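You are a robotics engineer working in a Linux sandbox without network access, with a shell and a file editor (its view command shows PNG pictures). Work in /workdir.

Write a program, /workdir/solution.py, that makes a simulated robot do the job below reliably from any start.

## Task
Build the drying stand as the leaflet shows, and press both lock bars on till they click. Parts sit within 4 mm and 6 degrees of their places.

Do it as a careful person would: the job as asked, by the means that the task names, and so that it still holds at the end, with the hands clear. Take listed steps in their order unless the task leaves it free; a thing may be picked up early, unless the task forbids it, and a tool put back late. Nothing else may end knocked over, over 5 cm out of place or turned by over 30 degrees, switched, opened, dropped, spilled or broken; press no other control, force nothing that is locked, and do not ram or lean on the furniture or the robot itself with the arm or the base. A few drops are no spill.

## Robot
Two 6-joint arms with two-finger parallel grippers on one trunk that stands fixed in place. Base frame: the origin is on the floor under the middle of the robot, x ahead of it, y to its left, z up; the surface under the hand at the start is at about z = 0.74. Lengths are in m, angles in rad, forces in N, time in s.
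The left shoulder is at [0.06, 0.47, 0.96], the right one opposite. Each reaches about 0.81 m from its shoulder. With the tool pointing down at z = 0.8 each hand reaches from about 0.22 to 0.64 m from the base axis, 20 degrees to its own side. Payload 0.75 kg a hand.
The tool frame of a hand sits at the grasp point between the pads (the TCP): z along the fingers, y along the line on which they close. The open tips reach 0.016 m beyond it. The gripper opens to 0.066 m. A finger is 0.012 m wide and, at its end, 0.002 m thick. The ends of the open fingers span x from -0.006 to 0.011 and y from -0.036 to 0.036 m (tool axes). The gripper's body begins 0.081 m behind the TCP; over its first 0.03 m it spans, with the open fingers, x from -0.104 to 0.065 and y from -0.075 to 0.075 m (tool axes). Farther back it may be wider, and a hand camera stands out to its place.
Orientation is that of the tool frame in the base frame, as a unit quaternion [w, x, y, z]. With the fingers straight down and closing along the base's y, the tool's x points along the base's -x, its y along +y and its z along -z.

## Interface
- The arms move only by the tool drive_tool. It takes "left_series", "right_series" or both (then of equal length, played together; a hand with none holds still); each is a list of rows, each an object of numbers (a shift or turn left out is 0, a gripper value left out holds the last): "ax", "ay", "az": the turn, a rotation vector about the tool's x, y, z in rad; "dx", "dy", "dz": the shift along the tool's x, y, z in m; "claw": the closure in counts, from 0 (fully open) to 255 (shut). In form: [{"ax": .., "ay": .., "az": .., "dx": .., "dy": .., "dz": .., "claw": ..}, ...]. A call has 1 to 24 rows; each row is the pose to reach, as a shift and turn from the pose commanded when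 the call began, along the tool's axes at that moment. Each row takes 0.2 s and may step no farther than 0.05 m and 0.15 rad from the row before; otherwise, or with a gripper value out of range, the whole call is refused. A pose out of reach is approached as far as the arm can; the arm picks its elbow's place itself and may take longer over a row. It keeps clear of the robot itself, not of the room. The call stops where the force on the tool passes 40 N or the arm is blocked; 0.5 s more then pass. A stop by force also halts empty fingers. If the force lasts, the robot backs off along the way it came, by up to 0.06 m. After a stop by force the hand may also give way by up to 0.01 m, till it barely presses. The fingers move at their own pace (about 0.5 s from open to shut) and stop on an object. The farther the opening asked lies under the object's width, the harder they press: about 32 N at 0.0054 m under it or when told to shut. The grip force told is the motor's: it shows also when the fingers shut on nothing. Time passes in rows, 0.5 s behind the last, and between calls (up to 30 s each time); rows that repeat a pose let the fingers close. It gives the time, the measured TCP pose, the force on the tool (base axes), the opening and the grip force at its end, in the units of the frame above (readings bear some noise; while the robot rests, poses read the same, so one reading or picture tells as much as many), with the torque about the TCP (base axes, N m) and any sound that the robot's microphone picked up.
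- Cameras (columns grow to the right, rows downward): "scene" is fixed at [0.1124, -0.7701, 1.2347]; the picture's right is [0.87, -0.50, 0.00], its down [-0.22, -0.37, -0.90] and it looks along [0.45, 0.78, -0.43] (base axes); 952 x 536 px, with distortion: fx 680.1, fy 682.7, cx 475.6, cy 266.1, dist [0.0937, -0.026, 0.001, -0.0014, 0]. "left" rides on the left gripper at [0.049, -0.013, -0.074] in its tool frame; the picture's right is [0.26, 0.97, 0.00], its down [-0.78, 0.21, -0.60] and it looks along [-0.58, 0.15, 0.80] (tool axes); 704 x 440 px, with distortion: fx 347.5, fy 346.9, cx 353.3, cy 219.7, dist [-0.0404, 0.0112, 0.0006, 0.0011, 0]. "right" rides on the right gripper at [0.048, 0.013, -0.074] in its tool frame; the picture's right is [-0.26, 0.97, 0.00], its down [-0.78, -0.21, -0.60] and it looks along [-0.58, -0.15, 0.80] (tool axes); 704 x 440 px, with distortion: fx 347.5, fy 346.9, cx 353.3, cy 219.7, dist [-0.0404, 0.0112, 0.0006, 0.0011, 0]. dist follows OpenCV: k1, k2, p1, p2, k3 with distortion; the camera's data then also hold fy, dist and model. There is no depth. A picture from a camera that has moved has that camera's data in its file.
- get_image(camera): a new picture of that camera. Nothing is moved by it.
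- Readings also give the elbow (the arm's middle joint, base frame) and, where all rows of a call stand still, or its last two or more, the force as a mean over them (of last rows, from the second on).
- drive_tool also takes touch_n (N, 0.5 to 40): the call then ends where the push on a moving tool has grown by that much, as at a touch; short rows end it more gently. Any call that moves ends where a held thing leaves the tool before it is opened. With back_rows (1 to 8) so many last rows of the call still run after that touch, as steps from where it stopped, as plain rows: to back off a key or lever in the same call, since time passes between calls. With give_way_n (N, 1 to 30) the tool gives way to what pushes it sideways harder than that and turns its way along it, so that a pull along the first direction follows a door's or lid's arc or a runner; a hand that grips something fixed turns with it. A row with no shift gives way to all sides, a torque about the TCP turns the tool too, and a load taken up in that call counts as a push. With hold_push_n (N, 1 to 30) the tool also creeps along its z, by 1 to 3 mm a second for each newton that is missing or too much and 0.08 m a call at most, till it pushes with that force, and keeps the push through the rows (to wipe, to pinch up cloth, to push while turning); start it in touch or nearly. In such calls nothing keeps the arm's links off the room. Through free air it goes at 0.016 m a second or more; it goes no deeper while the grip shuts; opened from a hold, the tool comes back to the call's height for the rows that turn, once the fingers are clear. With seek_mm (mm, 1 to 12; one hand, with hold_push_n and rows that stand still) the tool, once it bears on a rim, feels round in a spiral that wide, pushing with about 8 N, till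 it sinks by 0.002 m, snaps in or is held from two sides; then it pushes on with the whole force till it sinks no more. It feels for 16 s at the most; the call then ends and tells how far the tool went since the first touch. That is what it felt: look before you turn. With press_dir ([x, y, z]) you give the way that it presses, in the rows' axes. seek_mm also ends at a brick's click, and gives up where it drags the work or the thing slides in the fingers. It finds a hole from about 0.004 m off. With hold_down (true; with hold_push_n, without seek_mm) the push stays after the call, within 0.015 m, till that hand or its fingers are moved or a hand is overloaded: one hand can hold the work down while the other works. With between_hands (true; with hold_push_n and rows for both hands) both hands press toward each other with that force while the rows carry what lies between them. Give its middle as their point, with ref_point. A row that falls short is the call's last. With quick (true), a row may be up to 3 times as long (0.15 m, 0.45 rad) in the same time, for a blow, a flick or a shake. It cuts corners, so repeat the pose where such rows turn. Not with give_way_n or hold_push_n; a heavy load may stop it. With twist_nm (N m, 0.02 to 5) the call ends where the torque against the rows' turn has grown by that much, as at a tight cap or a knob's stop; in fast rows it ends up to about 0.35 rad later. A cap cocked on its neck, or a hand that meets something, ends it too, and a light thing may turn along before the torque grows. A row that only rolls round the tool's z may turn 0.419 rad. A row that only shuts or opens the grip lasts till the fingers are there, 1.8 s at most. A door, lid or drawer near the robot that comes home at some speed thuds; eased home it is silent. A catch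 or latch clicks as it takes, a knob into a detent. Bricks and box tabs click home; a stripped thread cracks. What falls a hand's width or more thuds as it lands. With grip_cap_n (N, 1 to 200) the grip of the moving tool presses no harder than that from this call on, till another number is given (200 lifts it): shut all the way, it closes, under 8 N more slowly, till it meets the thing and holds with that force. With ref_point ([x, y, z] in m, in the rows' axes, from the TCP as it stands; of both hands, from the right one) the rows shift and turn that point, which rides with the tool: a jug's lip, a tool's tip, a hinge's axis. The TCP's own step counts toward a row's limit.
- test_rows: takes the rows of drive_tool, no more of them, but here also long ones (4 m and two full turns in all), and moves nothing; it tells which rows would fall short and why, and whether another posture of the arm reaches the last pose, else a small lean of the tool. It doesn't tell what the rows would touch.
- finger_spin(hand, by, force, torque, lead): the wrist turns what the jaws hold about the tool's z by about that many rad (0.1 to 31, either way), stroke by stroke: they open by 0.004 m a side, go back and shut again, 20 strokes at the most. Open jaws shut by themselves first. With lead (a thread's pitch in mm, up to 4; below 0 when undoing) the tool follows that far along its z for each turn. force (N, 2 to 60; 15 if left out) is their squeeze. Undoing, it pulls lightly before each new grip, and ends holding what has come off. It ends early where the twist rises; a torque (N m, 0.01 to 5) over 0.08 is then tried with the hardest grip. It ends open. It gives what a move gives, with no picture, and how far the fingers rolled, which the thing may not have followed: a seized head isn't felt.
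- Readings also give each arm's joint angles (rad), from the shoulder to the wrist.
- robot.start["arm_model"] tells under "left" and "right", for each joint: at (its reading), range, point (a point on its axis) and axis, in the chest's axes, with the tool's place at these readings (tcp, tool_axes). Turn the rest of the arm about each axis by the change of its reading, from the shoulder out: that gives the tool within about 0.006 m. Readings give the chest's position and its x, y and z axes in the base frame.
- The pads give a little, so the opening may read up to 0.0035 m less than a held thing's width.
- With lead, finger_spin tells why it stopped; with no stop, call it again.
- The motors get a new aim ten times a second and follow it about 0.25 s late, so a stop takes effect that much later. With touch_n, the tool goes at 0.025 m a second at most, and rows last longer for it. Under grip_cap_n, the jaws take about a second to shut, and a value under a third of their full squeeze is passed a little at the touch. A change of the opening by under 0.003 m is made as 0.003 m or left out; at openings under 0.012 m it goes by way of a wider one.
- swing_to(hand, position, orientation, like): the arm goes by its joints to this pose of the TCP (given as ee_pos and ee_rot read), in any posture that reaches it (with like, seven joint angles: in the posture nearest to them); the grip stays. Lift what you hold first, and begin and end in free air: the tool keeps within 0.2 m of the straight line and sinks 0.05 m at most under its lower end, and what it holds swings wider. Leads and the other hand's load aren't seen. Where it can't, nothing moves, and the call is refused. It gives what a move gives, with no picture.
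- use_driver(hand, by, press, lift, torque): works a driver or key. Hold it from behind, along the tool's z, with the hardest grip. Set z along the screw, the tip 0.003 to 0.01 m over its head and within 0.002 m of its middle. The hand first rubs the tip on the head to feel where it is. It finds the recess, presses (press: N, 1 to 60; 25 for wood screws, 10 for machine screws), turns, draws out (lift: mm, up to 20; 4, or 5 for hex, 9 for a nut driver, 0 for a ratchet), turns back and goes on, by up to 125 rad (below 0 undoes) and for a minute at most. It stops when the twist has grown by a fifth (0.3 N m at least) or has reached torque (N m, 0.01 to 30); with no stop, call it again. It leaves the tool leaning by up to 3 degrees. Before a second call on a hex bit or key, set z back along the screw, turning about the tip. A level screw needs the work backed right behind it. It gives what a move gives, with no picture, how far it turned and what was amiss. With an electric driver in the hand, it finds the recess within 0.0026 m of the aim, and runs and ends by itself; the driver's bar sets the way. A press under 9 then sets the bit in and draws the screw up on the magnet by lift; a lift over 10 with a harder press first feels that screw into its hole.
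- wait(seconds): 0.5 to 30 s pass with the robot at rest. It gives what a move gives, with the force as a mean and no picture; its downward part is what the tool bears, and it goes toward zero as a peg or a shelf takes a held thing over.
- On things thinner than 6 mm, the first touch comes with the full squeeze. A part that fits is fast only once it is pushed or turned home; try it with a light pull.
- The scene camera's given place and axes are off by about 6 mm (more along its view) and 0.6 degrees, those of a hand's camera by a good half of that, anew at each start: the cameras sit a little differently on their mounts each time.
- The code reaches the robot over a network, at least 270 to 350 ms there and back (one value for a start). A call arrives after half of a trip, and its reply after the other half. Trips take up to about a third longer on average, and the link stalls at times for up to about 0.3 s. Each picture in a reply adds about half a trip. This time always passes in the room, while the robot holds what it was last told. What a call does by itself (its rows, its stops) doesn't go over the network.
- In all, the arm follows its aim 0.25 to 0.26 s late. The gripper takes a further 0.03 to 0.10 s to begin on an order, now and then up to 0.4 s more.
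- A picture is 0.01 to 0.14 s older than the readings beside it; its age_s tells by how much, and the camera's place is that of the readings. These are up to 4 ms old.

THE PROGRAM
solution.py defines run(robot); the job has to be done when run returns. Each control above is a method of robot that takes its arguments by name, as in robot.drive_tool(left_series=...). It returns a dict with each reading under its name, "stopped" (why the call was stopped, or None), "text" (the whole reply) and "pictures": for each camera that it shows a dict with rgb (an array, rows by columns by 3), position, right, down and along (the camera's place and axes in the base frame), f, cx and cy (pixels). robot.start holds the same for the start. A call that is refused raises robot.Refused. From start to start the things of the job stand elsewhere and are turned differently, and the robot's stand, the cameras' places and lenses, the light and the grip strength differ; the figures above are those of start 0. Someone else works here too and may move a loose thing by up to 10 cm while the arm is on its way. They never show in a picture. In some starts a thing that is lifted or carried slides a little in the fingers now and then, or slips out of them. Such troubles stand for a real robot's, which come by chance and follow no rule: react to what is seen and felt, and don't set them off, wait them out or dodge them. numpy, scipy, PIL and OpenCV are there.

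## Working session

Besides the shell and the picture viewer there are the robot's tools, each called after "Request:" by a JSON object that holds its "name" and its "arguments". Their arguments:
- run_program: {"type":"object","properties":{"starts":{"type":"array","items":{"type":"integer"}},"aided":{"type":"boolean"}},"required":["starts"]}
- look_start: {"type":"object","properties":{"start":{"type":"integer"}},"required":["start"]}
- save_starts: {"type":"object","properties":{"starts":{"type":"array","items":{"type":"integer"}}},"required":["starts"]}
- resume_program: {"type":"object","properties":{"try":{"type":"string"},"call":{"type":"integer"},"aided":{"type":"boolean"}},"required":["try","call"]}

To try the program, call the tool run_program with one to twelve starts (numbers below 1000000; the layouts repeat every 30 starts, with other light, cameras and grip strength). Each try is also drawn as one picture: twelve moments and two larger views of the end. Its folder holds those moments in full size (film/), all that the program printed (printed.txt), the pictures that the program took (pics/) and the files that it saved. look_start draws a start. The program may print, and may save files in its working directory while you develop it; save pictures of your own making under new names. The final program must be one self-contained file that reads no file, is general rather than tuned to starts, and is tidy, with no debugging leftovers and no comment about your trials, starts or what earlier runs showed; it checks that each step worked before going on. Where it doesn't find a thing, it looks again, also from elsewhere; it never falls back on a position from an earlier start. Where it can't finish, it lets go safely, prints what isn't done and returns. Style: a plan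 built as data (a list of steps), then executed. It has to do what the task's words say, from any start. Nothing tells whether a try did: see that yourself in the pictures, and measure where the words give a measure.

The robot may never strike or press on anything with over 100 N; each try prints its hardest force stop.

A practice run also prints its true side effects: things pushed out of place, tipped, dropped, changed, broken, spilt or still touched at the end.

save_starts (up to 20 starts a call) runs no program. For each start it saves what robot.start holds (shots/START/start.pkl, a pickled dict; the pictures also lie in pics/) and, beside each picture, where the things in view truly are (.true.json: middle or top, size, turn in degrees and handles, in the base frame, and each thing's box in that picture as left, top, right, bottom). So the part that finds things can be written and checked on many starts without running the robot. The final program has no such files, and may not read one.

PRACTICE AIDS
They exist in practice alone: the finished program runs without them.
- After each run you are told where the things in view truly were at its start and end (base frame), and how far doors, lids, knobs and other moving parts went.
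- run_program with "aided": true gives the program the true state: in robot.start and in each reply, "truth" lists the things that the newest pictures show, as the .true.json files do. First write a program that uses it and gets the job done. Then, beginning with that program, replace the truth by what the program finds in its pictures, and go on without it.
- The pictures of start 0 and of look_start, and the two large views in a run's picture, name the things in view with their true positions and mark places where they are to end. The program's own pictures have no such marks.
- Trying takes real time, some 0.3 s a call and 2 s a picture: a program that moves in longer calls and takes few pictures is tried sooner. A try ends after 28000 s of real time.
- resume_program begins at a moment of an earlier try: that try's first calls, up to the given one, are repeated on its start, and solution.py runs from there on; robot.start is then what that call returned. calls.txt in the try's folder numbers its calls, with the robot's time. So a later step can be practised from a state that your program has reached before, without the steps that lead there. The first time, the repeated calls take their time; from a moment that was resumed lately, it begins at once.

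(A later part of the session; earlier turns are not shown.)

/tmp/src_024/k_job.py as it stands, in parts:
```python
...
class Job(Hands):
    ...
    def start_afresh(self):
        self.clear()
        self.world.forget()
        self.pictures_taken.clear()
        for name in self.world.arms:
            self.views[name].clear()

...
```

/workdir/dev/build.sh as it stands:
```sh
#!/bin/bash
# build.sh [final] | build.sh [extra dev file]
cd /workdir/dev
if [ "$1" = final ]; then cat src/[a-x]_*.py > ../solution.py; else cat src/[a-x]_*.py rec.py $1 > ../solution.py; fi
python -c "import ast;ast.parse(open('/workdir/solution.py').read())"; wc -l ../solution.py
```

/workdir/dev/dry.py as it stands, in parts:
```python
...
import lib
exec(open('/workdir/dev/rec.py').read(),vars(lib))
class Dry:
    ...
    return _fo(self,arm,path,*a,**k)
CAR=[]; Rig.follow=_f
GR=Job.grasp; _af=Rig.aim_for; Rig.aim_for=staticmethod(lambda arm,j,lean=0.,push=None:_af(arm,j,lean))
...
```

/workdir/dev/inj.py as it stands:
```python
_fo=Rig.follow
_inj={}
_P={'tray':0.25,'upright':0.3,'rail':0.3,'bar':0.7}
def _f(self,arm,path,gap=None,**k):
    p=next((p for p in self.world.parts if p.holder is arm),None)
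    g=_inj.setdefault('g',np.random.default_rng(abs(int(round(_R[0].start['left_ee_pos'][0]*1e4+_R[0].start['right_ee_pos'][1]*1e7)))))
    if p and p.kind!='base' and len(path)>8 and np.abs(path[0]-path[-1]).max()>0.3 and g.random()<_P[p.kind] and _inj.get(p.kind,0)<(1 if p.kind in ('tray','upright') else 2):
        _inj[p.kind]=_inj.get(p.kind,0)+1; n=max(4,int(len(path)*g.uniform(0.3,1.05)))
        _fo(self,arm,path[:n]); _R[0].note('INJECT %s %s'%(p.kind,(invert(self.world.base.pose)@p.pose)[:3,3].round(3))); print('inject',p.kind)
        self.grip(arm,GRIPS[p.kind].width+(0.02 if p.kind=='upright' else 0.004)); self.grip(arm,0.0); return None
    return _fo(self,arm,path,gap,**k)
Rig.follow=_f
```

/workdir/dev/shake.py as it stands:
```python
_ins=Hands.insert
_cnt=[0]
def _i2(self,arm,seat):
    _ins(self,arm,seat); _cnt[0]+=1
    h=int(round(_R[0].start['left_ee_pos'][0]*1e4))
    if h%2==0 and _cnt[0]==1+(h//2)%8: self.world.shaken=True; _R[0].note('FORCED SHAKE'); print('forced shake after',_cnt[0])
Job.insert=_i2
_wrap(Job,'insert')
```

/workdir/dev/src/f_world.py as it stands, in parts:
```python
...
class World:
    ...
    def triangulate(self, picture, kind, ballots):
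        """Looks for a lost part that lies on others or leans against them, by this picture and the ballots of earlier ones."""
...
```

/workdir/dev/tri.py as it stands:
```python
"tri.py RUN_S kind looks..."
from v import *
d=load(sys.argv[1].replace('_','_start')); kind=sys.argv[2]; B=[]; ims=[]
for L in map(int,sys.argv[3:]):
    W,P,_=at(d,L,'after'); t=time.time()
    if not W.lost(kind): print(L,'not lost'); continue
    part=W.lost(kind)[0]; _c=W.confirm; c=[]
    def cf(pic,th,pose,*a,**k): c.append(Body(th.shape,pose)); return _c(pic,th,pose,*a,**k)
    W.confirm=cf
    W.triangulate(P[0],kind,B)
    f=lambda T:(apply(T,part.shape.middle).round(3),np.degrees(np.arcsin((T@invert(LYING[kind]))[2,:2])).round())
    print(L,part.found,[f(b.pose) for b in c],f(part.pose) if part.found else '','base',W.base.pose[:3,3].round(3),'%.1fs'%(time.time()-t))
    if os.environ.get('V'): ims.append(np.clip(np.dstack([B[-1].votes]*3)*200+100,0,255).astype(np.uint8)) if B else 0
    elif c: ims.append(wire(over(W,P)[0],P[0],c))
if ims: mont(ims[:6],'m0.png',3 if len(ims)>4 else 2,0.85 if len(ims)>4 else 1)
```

Request:
{"name": "run_program", "arguments": {"starts": [2,4,7,8,9,14,24,27,25,0,11,19], "aided": true}}

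```text
start 2: the program ran to its end; ended at 78 s after 25 calls; force stops 0; side effects: none; picture: runs/024_start2/film.png
truly, at the start (base frame, m): bamboo stand base middle [0.483, -0.04, 0.758], turned -90.0 degrees; drip tray middle [0.318, -0.04, 0.76], turned -88.0 degrees; stand upright middle [0.326, -0.248, 0.752], turned 2.0 degrees; stand upright middle [0.522, -0.248, 0.752], turned 2.0 degrees; bamboo rail middle [0.403, 0.219, 0.756], turned 0.0 degrees; bamboo rail middle [0.403, 0.185, 0.756], turned 0.0 degrees; bamboo rail middle [0.403, 0.151, 0.756], turned 0.0 degrees; bamboo rail middle [0.403, 0.117, 0.756], turned 0.0 degrees; lock bar middle [0.318, 0.076, 0.753], turned -90.0 degrees; lock bar middle [0.318, -0.156, 0.753], turned -90.0 degrees; stand parts board middle [0.423, -0.04, 0.748], turned -90.0 degrees; yellow t-shirt middle [0.471, 0.4, 0.772], its own corners (two of the hem, then the upper outer ends) [[0.392, 0.395, 0.741], [0.464, 0.404, 0.741], [0.52, 0.301, 0.741], [0.416, 0.476, 0.741]], the middle of its top edge [0.555, 0.377, 0.745], 20% lying open
truly, at the end (base frame, m): bamboo stand base middle [0.483, -0.04, 0.758], turned -90.0 degrees; drip tray middle [0.318, -0.04, 0.76], turned -88.0 degrees; stand upright middle [0.326, -0.248, 0.752], turned 2.0 degrees; stand upright middle [0.522, -0.248, 0.752], turned 2.0 degrees; bamboo rail middle [0.403, 0.219, 0.756], turned 0.0 degrees; bamboo rail middle [0.403, 0.185, 0.756], turned 0.0 degrees; bamboo rail middle [0.403, 0.151, 0.756], turned 0.0 degrees; bamboo rail middle [0.403, 0.117, 0.756], turned 0.0 degrees; lock bar middle [0.318, 0.076, 0.753], turned -90.0 degrees; lock bar middle [0.318, -0.156, 0.753], turned -90.0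 degrees; stand parts board middle [0.423, -0.04, 0.748], turned -90.0 degrees; yellow t-shirt middle [0.471, 0.4, 0.772], its own corners (two of the hem, then the upper outer ends) [[0.392, 0.395, 0.741], [0.464, 0.404, 0.741], [0.52, 0.301, 0.741], [0.416, 0.476, 0.741]], the middle of its top edge [0.555, 0.377, 0.745], 20% lying open; drying stand leaflet middle [0.77, -0.029, 0.873], turned -96.0 degrees

start 4: the program ran to its end; ended at 67 s after 25 calls; force stops 0; side effects: none; picture: runs/024_start4/film.png
truly, at the start (base frame, m): bamboo stand base middle [0.533, 0.06, 0.758], turned -90.0 degrees; drip tray middle [0.368, 0.06, 0.76], turned -88.0 degrees; stand upright middle [0.375, -0.148, 0.752], turned 2.0 degrees; stand upright middle [0.571, -0.148, 0.752], turned 2.0 degrees; bamboo rail middle [0.453, 0.319, 0.756], turned 0.0 degrees; bamboo rail middle [0.453, 0.285, 0.756], turned 0.0 degrees; bamboo rail middle [0.453, 0.251, 0.756], turned 0.0 degrees; bamboo rail middle [0.453, 0.217, 0.756], turned 0.0 degrees; lock bar middle [0.368, 0.176, 0.753], turned -90.0 degrees; lock bar middle [0.368, -0.056, 0.753], turned -90.0 degrees; stand parts board middle [0.473, 0.06, 0.748], turned -90.0 degrees; yellow t-shirt middle [0.521, 0.499, 0.772], its own corners (two of the hem, then the upper outer ends) [[0.442, 0.495, 0.741], [0.514, 0.503, 0.741], [0.57, 0.401, 0.741], [0.466, 0.576, 0.741]], the middle of its top edge [0.605, 0.477, 0.745], 20% lying open; blue mailer right front ear middle [0.509, -0.034, 0.541], turned to -0.0 degrees (shut 90.0, open 0.0)
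truly, at the end (base frame, m): bamboo stand base middle [0.533, 0.06, 0.758], turned -90.0 degrees; drip tray middle [0.368, 0.06, 0.76], turned -88.0 degrees; stand upright middle [0.375, -0.148, 0.752], turned 2.0 degrees; stand upright middle [0.571, -0.148, 0.752], turned 2.0 degrees; bamboo rail middle [0.453, 0.319, 0.756], turned 0.0 degrees; bamboo rail middle [0.453, 0.285, 0.756], turned 0.0 degrees; bamboo rail middle [0.453, 0.251, 0.756], turned 0.0 degrees; bamboo rail middle [0.453, 0.217, 0.756], turned 0.0 degrees; lock bar middle [0.368, 0.176, 0.753], turned -90.0 degrees; lock bar middle [0.368, -0.056, 0.753], turned -90.0 degrees; stand parts board middle [0.473, 0.06, 0.748], turned -90.0 degrees; blue mailer front wall middle [0.508, 0.095, 0.541], turned to 0.0 degrees (shut 90.0, open 0.0); blue mailer right front ear middle [0.509, -0.034, 0.541], turned to -0.0 degrees (shut 90.0, open 0.0); blue mailer right outer wall middle [0.603, -0.04, 0.541], turned to 0.0 degrees (shut 90.0, open 0.0); blue mailer right wall top middle [0.603, -0.075, 0.541], turned to 0.0 degrees (shut 90.0, open 0.0); yellow t-shirt middle [0.521, 0.499, 0.772], its own corners (two of the hem, then the upper outer ends) [[0.442, 0.495, 0.741], [0.514, 0.503, 0.741], [0.57, 0.401, 0.741], [0.466, 0.576, 0.741]], the middle of its top edge [0.605, 0.477, 0.745], 20% lying open
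truly, parts that move: blue mailer right front ear turns from 90 (shut) to 0 (open) degrees: -0 at the start, -0 to -0 on the way, -0 at the end; blue mailer front wall turns from 90 (shut) to 0 (open) degrees: 0 at the start, 0 to 0 on the way, 0 at the end; blue mailer right outer wall turns from 90 (shut) to 0 (open) degrees: 0 at the start, 0 to 0 on the way, 0 at the end; blue mailer right wall top turns from 90 (shut) to 0 (open) degrees: 0 at the start, 0 to 0 on the way, 0 at the end

start 7: the program ran to its end; ended at 99 s after 31 calls; force stops 0; side effects: none; picture: runs/024_start7/film.png
truly, at the start (base frame, m): bamboo stand base middle [0.483, -0.14, 0.758], turned -90.0 degrees; drip tray middle [0.318, -0.14, 0.76], turned -88.0 degrees; stand upright middle [0.326, -0.348, 0.752], turned 2.0 degrees; stand upright middle [0.522, -0.348, 0.752], turned 2.0 degrees; bamboo rail middle [0.403, 0.119, 0.756], turned 0.0 degrees; bamboo rail middle [0.403, 0.085, 0.756], turned 0.0 degrees; bamboo rail middle [0.403, 0.051, 0.756], turned 0.0 degrees; bamboo rail middle [0.403, 0.017, 0.756], turned 0.0 degrees; lock bar middle [0.318, -0.024, 0.753], turned -90.0 degrees; lock bar middle [0.318, -0.256, 0.753], turned -90.0 degrees; stand parts board middle [0.423, -0.14, 0.748], turned -90.0 degrees; yellow t-shirt middle [0.471, 0.3, 0.772], its own corners (two of the hem, then the upper outer ends) [[0.392, 0.295, 0.741], [0.464, 0.304, 0.741], [0.52, 0.201, 0.741], [0.416, 0.376, 0.741]], the middle of its top edge [0.555, 0.277, 0.745], 20% lying open
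truly, at the end (base frame, m): bamboo stand base middle [0.483, -0.14, 0.758], turned -90.0 degrees; drip tray middle [0.318, -0.14, 0.76], turned -88.0 degrees; stand upright middle [0.326, -0.348, 0.752], turned 2.0 degrees; stand upright middle [0.522, -0.348, 0.752], turned 2.0 degrees; bamboo rail middle [0.403, 0.119, 0.756], turned 0.0 degrees; bamboo rail middle [0.403, 0.085, 0.756], turned 0.0 degrees; bamboo rail middle [0.403, 0.051, 0.756], turned 0.0 degrees; bamboo rail middle [0.403, 0.017, 0.756], turned 0.0 degrees; lock bar middle [0.318, -0.024, 0.753], turned -90.0 degrees; lock bar middle [0.318, -0.256, 0.753], turned -90.0 degrees; stand parts board middle [0.423, -0.14, 0.748], turned -90.0 degrees; yellow t-shirt middle [0.471, 0.3, 0.772], its own corners (two of the hem, then the upper outer ends) [[0.392, 0.295, 0.741], [0.464, 0.304, 0.741], [0.52, 0.201, 0.741], [0.416, 0.376, 0.741]], the middle of its top edge [0.555, 0.277, 0.745], 20% lying open; folded yellow t-shirt middle [0.498, 0.561, 0.771], turned -89.0 degrees; drying stand leaflet middle [0.753, -0.179, 0.873], turned -91.0 degrees; folded yellow t-shirt middle [0.508, 0.565, 0.75], turned -91.0 degrees

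start 8: the program ran to its end; ended at 85 s after 27 calls; force stops 0; side effects: none; picture: runs/024_start8/film.png
truly, at the start (base frame, m): bamboo stand base middle [0.483, 0.01, 0.758], turned -90.0 degrees; drip tray middle [0.318, 0.01, 0.76], turned -88.0 degrees; stand upright middle [0.325, -0.198, 0.752], turned 2.0 degrees; stand upright middle [0.521, -0.198, 0.752], turned 2.0 degrees; bamboo rail middle [0.403, 0.269, 0.756], turned 0.0 degrees; bamboo rail middle [0.403, 0.235, 0.756], turned 0.0 degrees; bamboo rail middle [0.403, 0.201, 0.756], turned 0.0 degrees; bamboo rail middle [0.403, 0.167, 0.756], turned 0.0 degrees; lock bar middle [0.318, 0.126, 0.753], turned -90.0 degrees; lock bar middle [0.318, -0.106, 0.753], turned -90.0 degrees; stand parts board middle [0.423, 0.01, 0.748], turned -90.0 degrees; yellow t-shirt middle [0.471, 0.449, 0.772], its own corners (two of the hem, then the upper outer ends) [[0.392, 0.445, 0.741], [0.464, 0.453, 0.741], [0.52, 0.351, 0.741], [0.416, 0.526, 0.741]], the middle of its top edge [0.555, 0.427, 0.745], 20% lying open; drying stand leaflet middle [0.757, 0.056, 0.873], turned -89.0 degrees
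truly, at the end (base frame, m): bamboo stand base middle [0.483, 0.01, 0.758], turned -90.0 degrees; drip tray middle [0.318, 0.01, 0.76], turned -88.0 degrees; stand upright middle [0.325, -0.198, 0.752], turned 2.0 degrees; stand upright middle [0.521, -0.198, 0.752], turned 2.0 degrees; bamboo rail middle [0.403, 0.269, 0.756], turned 0.0 degrees; bamboo rail middle [0.403, 0.235, 0.756], turned 0.0 degrees; bamboo rail middle [0.403, 0.201, 0.756], turned 0.0 degrees; bamboo rail middle [0.403, 0.167, 0.756], turned 0.0 degrees; lock bar middle [0.318, 0.126, 0.753], turned -90.0 degrees; lock bar middle [0.318, -0.106, 0.753], turned -90.0 degrees; stand parts board middle [0.423, 0.01, 0.748], turned -90.0 degrees; yellow t-shirt middle [0.471, 0.449, 0.772], its own corners (two of the hem, then the upper outer ends) [[0.392, 0.445, 0.741], [0.464, 0.453, 0.741], [0.52, 0.351, 0.741], [0.416, 0.526, 0.741]], the middle of its top edge [0.555, 0.427, 0.745], 20% lying open; drying stand leaflet middle [0.757, 0.056, 0.873], turned -89.0 degrees

start 9: the program ran to its end; ended at 73 s after 25 calls; force stops 0; side effects: none; picture: runs/024_start9/film.png
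truly, at the start (base frame, m): bamboo stand base middle [0.483, -0.04, 0.758], turned -90.0 degrees; drip tray middle [0.318, -0.04, 0.76], turned -88.0 degrees; stand upright middle [0.325, -0.248, 0.752], turned 2.0 degrees; stand upright middle [0.521, -0.248, 0.752], turned 2.0 degrees; bamboo rail middle [0.403, 0.219, 0.756], turned 0.0 degrees; bamboo rail middle [0.403, 0.185, 0.756], turned 0.0 degrees; bamboo rail middle [0.403, 0.151, 0.756], turned 0.0 degrees; bamboo rail middle [0.403, 0.117, 0.756], turned 0.0 degrees; lock bar middle [0.318, 0.076, 0.753], turned -90.0 degrees; lock bar middle [0.318, -0.156, 0.753], turned -90.0 degrees; stand parts board middle [0.423, -0.04, 0.748], turned -90.0 degrees; yellow t-shirt middle [0.471, 0.399, 0.772], its own corners (two of the hem, then the upper outer ends) [[0.392, 0.395, 0.741], [0.464, 0.403, 0.741], [0.52, 0.301, 0.741], [0.416, 0.476, 0.741]], the middle of its top edge [0.555, 0.377, 0.745], 20% lying open; drying stand leaflet middle [0.753, 0.051, 0.873], turned -95.0 degrees
truly, at the end (base frame, m): bamboo stand base middle [0.483, -0.04, 0.758], turned -90.0 degrees; drip tray middle [0.318, -0.04, 0.76], turned -88.0 degrees; stand upright middle [0.325, -0.248, 0.752], turned 2.0 degrees; stand upright middle [0.521, -0.248, 0.752], turned 2.0 degrees; bamboo rail middle [0.403, 0.219, 0.756], turned 0.0 degrees; bamboo rail middle [0.403, 0.185, 0.756], turned 0.0 degrees; bamboo rail middle [0.403, 0.151, 0.756], turned 0.0 degrees; bamboo rail middle [0.403, 0.117, 0.756], turned 0.0 degrees; lock bar middle [0.318, 0.076, 0.753], turned -90.0 degrees; lock bar middle [0.318, -0.156, 0.753], turned -90.0 degrees; stand parts board middle [0.423, -0.04, 0.748], turned -90.0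 degrees; drying stand leaflet middle [0.753, 0.051, 0.873], turned -95.0 degrees; yellow t-shirt middle [0.471, 0.399, 0.772], its own corners (two of the hem, then the upper outer ends) [[0.392, 0.395, 0.741], [0.464, 0.403, 0.741], [0.52, 0.301, 0.741], [0.416, 0.476, 0.741]], the middle of its top edge [0.555, 0.377, 0.745], 20% lying open; blue mailer right front ear middle [0.459, -0.134, 0.541], turned to -0.0 degrees (shut 90.0, open 0.0); blue mailer right outer wall middle [0.553, -0.14, 0.541], turned to 0.0 degrees (shut 90.0, open 0.0); blue mailer right inner wall middle [0.553, -0.209, 0.541], turned to 0.0 degrees (shut 90.0, open 0.0)
truly, parts that move: blue mailer right front ear turns from 90 (shut) to 0 (open) degrees: -0 at the start, -0 to -0 on the way, -0 at the end; blue mailer right outer wall turns from 90 (shut) to 0 (open) degrees: 0 at the start, 0 to 0 on the way, 0 at the end; blue mailer right inner wall turns from 90 (shut) to 0 (open) degrees: 0 at the start, 0 to 0 on the way, 0 at the end

start 14: the program ran to its end; ended at 76 s after 27 calls; force stops 0; side effects: none; picture: runs/024_start14/film.png
truly, at the start (base frame, m): bamboo stand base middle [0.486, -0.09, 0.758], turned -90.0 degrees; drip tray middle [0.321, -0.089, 0.76], turned -88.0 degrees; stand upright middle [0.328, -0.297, 0.752], turned 2.0 degrees; stand upright middle [0.524, -0.298, 0.752], turned 2.0 degrees; bamboo rail middle [0.407, 0.169, 0.756], turned 0.0 degrees; bamboo rail middle [0.407, 0.135, 0.756], turned 0.0 degrees; bamboo rail middle [0.407, 0.101, 0.756], turned 0.0 degrees; bamboo rail middle [0.407, 0.067, 0.756], turned 0.0 degrees; lock bar middle [0.322, 0.027, 0.753], turned -90.0 degrees; lock bar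 middle [0.321, -0.205, 0.753], turned -90.0 degrees; stand parts board middle [0.426, -0.09, 0.748], turned -90.0 degrees; yellow t-shirt middle [0.471, 0.349, 0.772], its own corners (two of the hem, then the upper outer ends) [[0.392, 0.345, 0.741], [0.464, 0.353, 0.741], [0.52, 0.251, 0.741], [0.416, 0.426, 0.741]], the middle of its top edge [0.555, 0.327, 0.745], 20% lying open; drying stand leaflet middle [0.765, -0.149, 0.873], turned -94.0 degrees
truly, at the end (base frame, m): bamboo stand base middle [0.486, -0.09, 0.758], turned -90.0 degrees; drip tray middle [0.321, -0.089, 0.76], turned -88.0 degrees; stand upright middle [0.328, -0.297, 0.752], turned 2.0 degrees; stand upright middle [0.524, -0.298, 0.752], turned 2.0 degrees; bamboo rail middle [0.407, 0.169, 0.756], turned 0.0 degrees; bamboo rail middle [0.407, 0.135, 0.756], turned 0.0 degrees; bamboo rail middle [0.407, 0.101, 0.756], turned 0.0 degrees; bamboo rail middle [0.407, 0.067, 0.756], turned 0.0 degrees; lock bar middle [0.322, 0.027, 0.753], turned -90.0 degrees; lock bar middle [0.321, -0.205, 0.753], turned -90.0 degrees; stand parts board middle [0.426, -0.09, 0.748], turned -90.0 degrees; yellow t-shirt middle [0.471, 0.349, 0.772], its own corners (two of the hem, then the upper outer ends) [[0.392, 0.345, 0.741], [0.464, 0.353, 0.741], [0.52, 0.251, 0.741], [0.416, 0.426, 0.741]], the middle of its top edge [0.555, 0.327, 0.745], 20% lying open; drying stand leaflet middle [0.765, -0.149, 0.873], turned -94.0 degrees

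start 24: the program ran to its end; ended at 79 s after 28 calls; force stops 0; side effects: none; picture: runs/024_start24/film.png
truly, at the start (base frame, m): bamboo stand base middle [0.483, 0.06, 0.758], turned -90.0 degrees; drip tray middle [0.318, 0.06, 0.76], turned -88.0 degrees; stand upright middle [0.325, -0.148, 0.752], turned 2.0 degrees; stand upright middle [0.521, -0.148, 0.752], turned 2.0 degrees; bamboo rail middle [0.403, 0.319, 0.756], turned 0.0 degrees; bamboo rail middle [0.403, 0.285, 0.756], turned 0.0 degrees; bamboo rail middle [0.403, 0.251, 0.756], turned 0.0 degrees; bamboo rail middle [0.403, 0.217, 0.756], turned 0.0 degrees; lock bar middle [0.318, 0.176, 0.753], turned -90.0 degrees; lock bar middle [0.318, -0.056, 0.753], turned -90.0 degrees; stand parts board middle [0.423, 0.06, 0.748], turned -90.0 degrees; yellow t-shirt middle [0.471, 0.499, 0.772], its own corners (two of the hem, then the upper outer ends) [[0.392, 0.495, 0.741], [0.464, 0.503, 0.741], [0.52, 0.401, 0.741], [0.416, 0.576, 0.741]], the middle of its top edge [0.555, 0.477, 0.745], 20% lying open; drying stand leaflet middle [0.75, 0.07, 0.873], turned -91.0 degrees
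truly, at the end (base frame, m): bamboo stand base middle [0.483, 0.06, 0.758], turned -90.0 degrees; drip tray middle [0.318, 0.06, 0.76], turned -88.0 degrees; stand upright middle [0.325, -0.148, 0.752], turned 2.0 degrees; stand upright middle [0.521, -0.148, 0.752], turned 2.0 degrees; bamboo rail middle [0.403, 0.319, 0.756], turned 0.0 degrees; bamboo rail middle [0.403, 0.285, 0.756], turned 0.0 degrees; bamboo rail middle [0.403, 0.251, 0.756], turned 0.0 degrees; bamboo rail middle [0.403, 0.217, 0.756], turned 0.0 degrees; lock bar middle [0.318, 0.176, 0.753], turned -90.0 degrees; lock bar middle [0.318, -0.056, 0.753], turned -90.0 degrees; stand parts board middle [0.423, 0.06, 0.748], turned -90.0 degrees; drying stand leaflet middle [0.75, 0.07, 0.873], turned -91.0 degrees; yellow t-shirt middle [0.471, 0.499, 0.772], its own corners (two of the hem, then the upper outer ends) [[0.392, 0.495, 0.741], [0.464, 0.503, 0.741], [0.52, 0.401, 0.741], [0.416, 0.576, 0.741]], the middle of its top edge [0.555, 0.477, 0.745], 20% lying open

start 27: the program ran to its end; ended at 78 s after 27 calls; force stops 0; side effects: none; picture: runs/024_start27/film.png
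truly, at the start (base frame, m): bamboo stand base middle [0.483, -0.09, 0.758], turned -90.0 degrees; drip tray middle [0.318, -0.09, 0.76], turned -88.0 degrees; stand upright middle [0.325, -0.298, 0.752], turned 2.0 degrees; stand upright middle [0.521, -0.298, 0.752], turned 2.0 degrees; bamboo rail middle [0.39, 0.204, 0.748], turned -180.0 degrees; bamboo rail middle [0.403, 0.135, 0.756], turned 0.0 degrees; bamboo rail middle [0.403, 0.101, 0.756], turned 0.0 degrees; bamboo rail middle [0.403, 0.067, 0.756], turned 0.0 degrees; lock bar middle [0.318, 0.026, 0.753], turned -90.0 degrees; lock bar middle [0.318, -0.206, 0.753], turned -90.0 degrees; stand parts board middle [0.423, -0.09, 0.748], turned -90.0 degrees; yellow t-shirt middle [0.471, 0.349, 0.772], its own corners (two of the hem, then the upper outer ends) [[0.392, 0.345, 0.741], [0.464, 0.353, 0.741], [0.52, 0.251, 0.741], [0.416, 0.426, 0.741]], the middle of its top edge [0.555, 0.327, 0.745], 20% lying open
truly, at the end (base frame, m): bamboo stand base middle [0.483, -0.09, 0.758], turned -90.0 degrees; drip tray middle [0.318, -0.09, 0.76], turned -88.0 degrees; stand upright middle [0.325, -0.298, 0.752], turned 2.0 degrees; stand upright middle [0.521, -0.298, 0.752], turned 2.0 degrees; bamboo rail middle [0.39, 0.204, 0.748], turned -180.0 degrees; bamboo rail middle [0.403, 0.135, 0.756], turned 0.0 degrees; bamboo rail middle [0.403, 0.101, 0.756], turned 0.0 degrees; bamboo rail middle [0.403, 0.067, 0.756], turned 0.0 degrees; lock bar middle [0.318, 0.026, 0.753], turned -90.0 degrees; lock bar middle [0.318, -0.206, 0.753], turned -90.0 degrees; stand parts board middle [0.423, -0.09, 0.748], turned -90.0 degrees; yellow t-shirt middle [0.471, 0.349, 0.772], its own corners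 (two of the hem, then the upper outer ends) [[0.392, 0.345, 0.741], [0.464, 0.353, 0.741], [0.52, 0.251, 0.741], [0.416, 0.426, 0.741]], the middle of its top edge [0.555, 0.327, 0.745], 20% lying open; drying stand leaflet middle [0.761, -0.042, 0.873], turned -92.0 degrees

start 25: the program ran to its end; ended at 81 s after 28 calls; force stops 0; side effects: none; picture: runs/024_start25/film.png
truly, at the start (base frame, m): bamboo stand base middle [0.538, 0.02, 0.758], turned 153.0 degrees; drip tray middle [0.318, 0.01, 0.76], turned -88.0 degrees; stand upright middle [0.325, -0.198, 0.752], turned 2.0 degrees; stand upright middle [0.521, -0.198, 0.752], turned 2.0 degrees; bamboo rail middle [0.403, 0.269, 0.756], turned 0.0 degrees; bamboo rail middle [0.403, 0.235, 0.756], turned 0.0 degrees; bamboo rail middle [0.403, 0.201, 0.756], turned 0.0 degrees; bamboo rail middle [0.403, 0.167, 0.756], turned 0.0 degrees; lock bar middle [0.318, 0.126, 0.753], turned -90.0 degrees; lock bar middle [0.318, -0.106, 0.753], turned -90.0 degrees; yellow t-shirt middle [0.471, 0.449, 0.772], its own corners (two of the hem, then the upper outer ends) [[0.392, 0.445, 0.741], [0.464, 0.453, 0.741], [0.52, 0.351, 0.741], [0.416, 0.526, 0.741]], the middle of its top edge [0.555, 0.427, 0.745], 20% lying open; stand parts board middle [0.423, 0.01, 0.748], turned -90.0 degrees
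truly, at the end (base frame, m): bamboo stand base middle [0.538, 0.02, 0.758], turned 153.0 degrees; drip tray middle [0.318, 0.01, 0.76], turned -88.0 degrees; stand upright middle [0.325, -0.198, 0.752], turned 2.0 degrees; stand upright middle [0.521, -0.198, 0.752], turned 2.0 degrees; bamboo rail middle [0.403, 0.269, 0.756], turned 0.0 degrees; bamboo rail middle [0.403, 0.235, 0.756], turned 0.0 degrees; bamboo rail middle [0.403, 0.201, 0.756], turned 0.0 degrees; bamboo rail middle [0.403, 0.167, 0.756], turned 0.0 degrees; lock bar middle [0.318, 0.126, 0.753], turned -90.0 degrees; lock bar middle [0.318, -0.106, 0.753], turned -90.0 degrees; stand parts board middle [0.423, 0.01, 0.748], turned -90.0 degrees; yellow t-shirt middle [0.471, 0.449, 0.772], its own corners (two of the hem, then the upper outer ends) [[0.392, 0.445, 0.741], [0.464, 0.453, 0.741], [0.52, 0.351, 0.741], [0.416, 0.526, 0.741]], the middle of its top edge [0.555, 0.427, 0.745], 20% lying open

start 0: the program ran to its end; ended at 66 s after 25 calls; force stops 0; side effects: none; picture: runs/024_start0/film.png
truly, at the start (base frame, m): bamboo stand base middle [0.583, -0.09, 0.758], turned -90.0 degrees; drip tray middle [0.418, -0.09, 0.76], turned -88.0 degrees; stand upright middle [0.425, -0.298, 0.752], turned 2.0 degrees; stand upright middle [0.621, -0.298, 0.752], turned 2.0 degrees; bamboo rail middle [0.503, 0.169, 0.756], turned 0.0 degrees; bamboo rail middle [0.503, 0.135, 0.756], turned 0.0 degrees; bamboo rail middle [0.503, 0.101, 0.756], turned 0.0 degrees; bamboo rail middle [0.503, 0.067, 0.756], turned 0.0 degrees; lock bar middle [0.418, 0.026, 0.753], turned -90.0 degrees; lock bar middle [0.418, -0.206, 0.753], turned -90.0 degrees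; yellow t-shirt middle [0.571, 0.349, 0.772], its own corners (two of the hem, then the upper outer ends) [[0.492, 0.345, 0.741], [0.564, 0.353, 0.741], [0.62, 0.251, 0.741], [0.516, 0.426, 0.741]], the middle of its top edge [0.655, 0.327, 0.745], 20% lying open; stand parts board middle [0.523, -0.09, 0.748], turned -90.0 degrees
truly, at the end (base frame, m): bamboo stand base middle [0.583, -0.09, 0.758], turned -90.0 degrees; drip tray middle [0.418, -0.09, 0.76], turned -88.0 degrees; stand upright middle [0.425, -0.298, 0.752], turned 2.0 degrees; stand upright middle [0.621, -0.298, 0.752], turned 2.0 degrees; bamboo rail middle [0.503, 0.169, 0.756], turned 0.0 degrees; bamboo rail middle [0.503, 0.135, 0.756], turned 0.0 degrees; bamboo rail middle [0.503, 0.101, 0.756], turned 0.0 degrees; bamboo rail middle [0.503, 0.067, 0.756], turned 0.0 degrees; lock bar middle [0.418, 0.026, 0.753], turned -90.0 degrees; lock bar middle [0.418, -0.206, 0.753], turned -90.0 degrees; stand parts board middle [0.523, -0.09, 0.748], turned -90.0 degrees; blue mailer right inner wall middle [0.653, -0.259, 0.541], turned to 0.0 degrees (shut 90.0, open 0.0); yellow t-shirt middle [0.571, 0.349, 0.772], its own corners (two of the hem, then the upper outer ends) [[0.492, 0.345, 0.741], [0.564, 0.353, 0.741], [0.62, 0.251, 0.741], [0.516, 0.426, 0.741]], the middle of its top edge [0.655, 0.327, 0.745], 20% lying open
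truly, parts that move: blue mailer right inner wall turns from 90 (shut) to 0 (open) degrees: 0 at the start, 0 to 0 on the way, 0 at the end

start 11: the program ran to its end; ended at 260 s after 68 calls; force stops 0; side effects: none; picture: runs/024_start11/film.png
truly, at the start (base frame, m): bamboo stand base middle [0.533, 0.06, 0.758], turned -90.0 degrees; drip tray middle [0.362, 0.079, 0.76], turned 8.0 degrees; stand upright middle [0.375, -0.148, 0.752], turned 2.0 degrees; stand upright middle [0.571, -0.148, 0.752], turned 2.0 degrees; bamboo rail middle [0.453, 0.319, 0.756], turned 0.0 degrees; bamboo rail middle [0.453, 0.285, 0.756], turned 0.0 degrees; bamboo rail middle [0.453, 0.251, 0.756], turned 0.0 degrees; bamboo rail middle [0.453, 0.217, 0.756], turned 0.0 degrees; lock bar middle [0.368, 0.176, 0.753], turned -90.0 degrees; lock bar middle [0.368, -0.056, 0.753], turned -90.0 degrees; stand parts board middle [0.473, 0.06, 0.748], turned -90.0 degrees; yellow t-shirt middle [0.521, 0.499, 0.772], its own corners (two of the hem, then the upper outer ends) [[0.442, 0.495, 0.741], [0.514, 0.503, 0.741], [0.57, 0.401, 0.741], [0.466, 0.576, 0.741]], the middle of its top edge [0.605, 0.477, 0.745], 20% lying open
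truly, at the end (base frame, m): bamboo stand base middle [0.533, 0.06, 0.758], turned -90.0 degrees; drip tray middle [0.362, 0.079, 0.76], turned 8.0 degrees; stand upright middle [0.375, -0.148, 0.752], turned 2.0 degrees; stand upright middle [0.571, -0.148, 0.752], turned 2.0 degrees; bamboo rail middle [0.453, 0.319, 0.756], turned 0.0 degrees; bamboo rail middle [0.453, 0.285, 0.756], turned 0.0 degrees; bamboo rail middle [0.453, 0.251, 0.756], turned 0.0 degrees; bamboo rail middle [0.453, 0.217, 0.756], turned 0.0 degrees; lock bar middle [0.368, 0.176, 0.753], turned -90.0 degrees; lock bar middle [0.368, -0.056, 0.753], turned -90.0 degrees; stand parts board middle [0.473, 0.06, 0.748], turned -90.0 degrees; blue mailer front wall middle [0.508, 0.095, 0.541], turned to 0.0 degrees (shut 90.0, open 0.0); blue mailer right front ear middle [0.509, -0.034, 0.541], turned to -0.0 degrees (shut 90.0, open 0.0); blue mailer middle [0.603, 0.095, 0.541], turned -90.0 degrees; blue mailer right outer wall middle [0.603, -0.04, 0.541], turned to 0.0 degrees (shut 90.0, open 0.0); blue mailer right wall top middle [0.603, -0.075, 0.541], turned to 0.0 degrees (shut 90.0, open 0.0)
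truly, parts that move: blue mailer right front ear turns from 90 (shut) to 0 (open) degrees: -0 at the start, -0 to -0 on the way, -0 at the end; blue mailer front wall turns from 90 (shut) to 0 (open) degrees: 0 at the start, 0 to 0 on the way, 0 at the end; blue mailer right outer wall turns from 90 (shut) to 0 (open) degrees: 0 at the start, 0 to 0 on the way, 0 at the end; blue mailer right wall top turns from 90 (shut) to 0 (open) degrees: 0 at the start, 0 to 0 on the way, 0 at the end

start 19: the program ran to its end; ended at 96 s after 30 calls; force stops 0; side effects: none; picture: runs/024_start19/film.png
truly, at the start (base frame, m): bamboo stand base middle [0.483, -0.04, 0.758], turned -90.0 degrees; drip tray middle [0.318, -0.04, 0.76], turned -88.0 degrees; stand upright middle [0.325, -0.248, 0.752], turned 2.0 degrees; stand upright middle [0.521, -0.248, 0.752], turned 2.0 degrees; bamboo rail middle [0.403, 0.219, 0.756], turned 0.0 degrees; bamboo rail middle [0.403, 0.185, 0.756], turned 0.0 degrees; bamboo rail middle [0.403, 0.151, 0.756], turned 0.0 degrees; bamboo rail middle [0.403, 0.117, 0.756], turned 0.0 degrees; lock bar middle [0.318, 0.076, 0.753], turned -90.0 degrees; lock bar middle [0.318, -0.156, 0.753], turned -90.0 degrees; stand parts board middle [0.423, -0.04, 0.748], turned -90.0 degrees; yellow t-shirt middle [0.471, 0.399, 0.772], its own corners (two of the hem, then the upper outer ends) [[0.392, 0.395, 0.741], [0.464, 0.403, 0.741], [0.52, 0.301, 0.741], [0.416, 0.476, 0.741]], the middle of its top edge [0.555, 0.377, 0.745], 20% lying open; drying stand leaflet middle [0.74, 0.029, 0.873], turned -91.0 degrees
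truly, at the end (base frame, m): bamboo stand base middle [0.483, -0.04, 0.758], turned -90.0 degrees; drip tray middle [0.318, -0.04, 0.76], turned -88.0 degrees; stand upright middle [0.325, -0.248, 0.752], turned 2.0 degrees; stand upright middle [0.521, -0.248, 0.752], turned 2.0 degrees; bamboo rail middle [0.403, 0.219, 0.756], turned 0.0 degrees; bamboo rail middle [0.403, 0.185, 0.756], turned 0.0 degrees; bamboo rail middle [0.403, 0.151, 0.756], turned 0.0 degrees; bamboo rail middle [0.403, 0.117, 0.756], turned 0.0 degrees; lock bar middle [0.318, 0.076, 0.753], turned -90.0 degrees; lock bar middle [0.318, -0.156, 0.753], turned -90.0 degrees; stand parts board middle [0.423, -0.04, 0.748], turned -90.0 degrees; yellow t-shirt middle [0.471, 0.399, 0.772], its own corners (two of the hem, then the upper outer ends) [[0.392, 0.395, 0.741], [0.464, 0.403, 0.741], [0.52, 0.301, 0.741], [0.416, 0.476, 0.741]], the middle of its top edge [0.555, 0.377, 0.745], 20% lying open; drying stand leaflet middle [0.74, 0.029, 0.873], turned -91.0 degrees
```

```bash
cd /workdir/dev && grep -v '^ *$' ../runs/024_start2/printed.txt | tail -6 | cut -c1-200
```

```text
  File "solution.py", line 2010, in glide
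    self.moved(arm, self.rig.glide(arm, pose, **options))
                    ~~~~~~~~~~~~~~^^^^^^^^^^^^^^^^^^^^^^
  File "solution.py", line 1524, in glide
    stop = self.follow(arm, np.unwrap([arm.joints, *path], axis=0)[1:], gap, push)
TypeError: _f() takes from 3 to 4 positional arguments but 5 were given
```

```bash
cd /workdir/dev && sed -i 's/def _f(self,arm,path,gap=None,\*\*k):/def _fi(self,arm,path,*a,**k):/; s/return _fo(self,arm,path,gap,\*\*k)/return _fo(self,arm,path,*a,**k)/; s/^Rig.follow=_f$/Rig.follow=_fi/' inj.py
sed -i "s|^exec(open('/workdir/dev/rec.py').read(),vars(lib))|&\nif os.environ.get('X'): exec(open(os.environ['X']).read(),vars(lib))|" dry.py; X=inj.py python dry.py 2 | tail; ./build.sh inj.py
```

```text
inject upright
inject rail
inject rail
inject bar
inject bar
The stand is built, and both lock bars have clicked.
2 cpu 31 MB 291 robot 616 (0.483 -0.040 -90) r:tra0.6 r:upr0.6 r:upr2.4 > l:upr0.6 l:rai1.5 l:rai1.0 l:rai0.8 l:rai0.6 l:bar1.1 r:bar0.5
2612 ../solution.py
```

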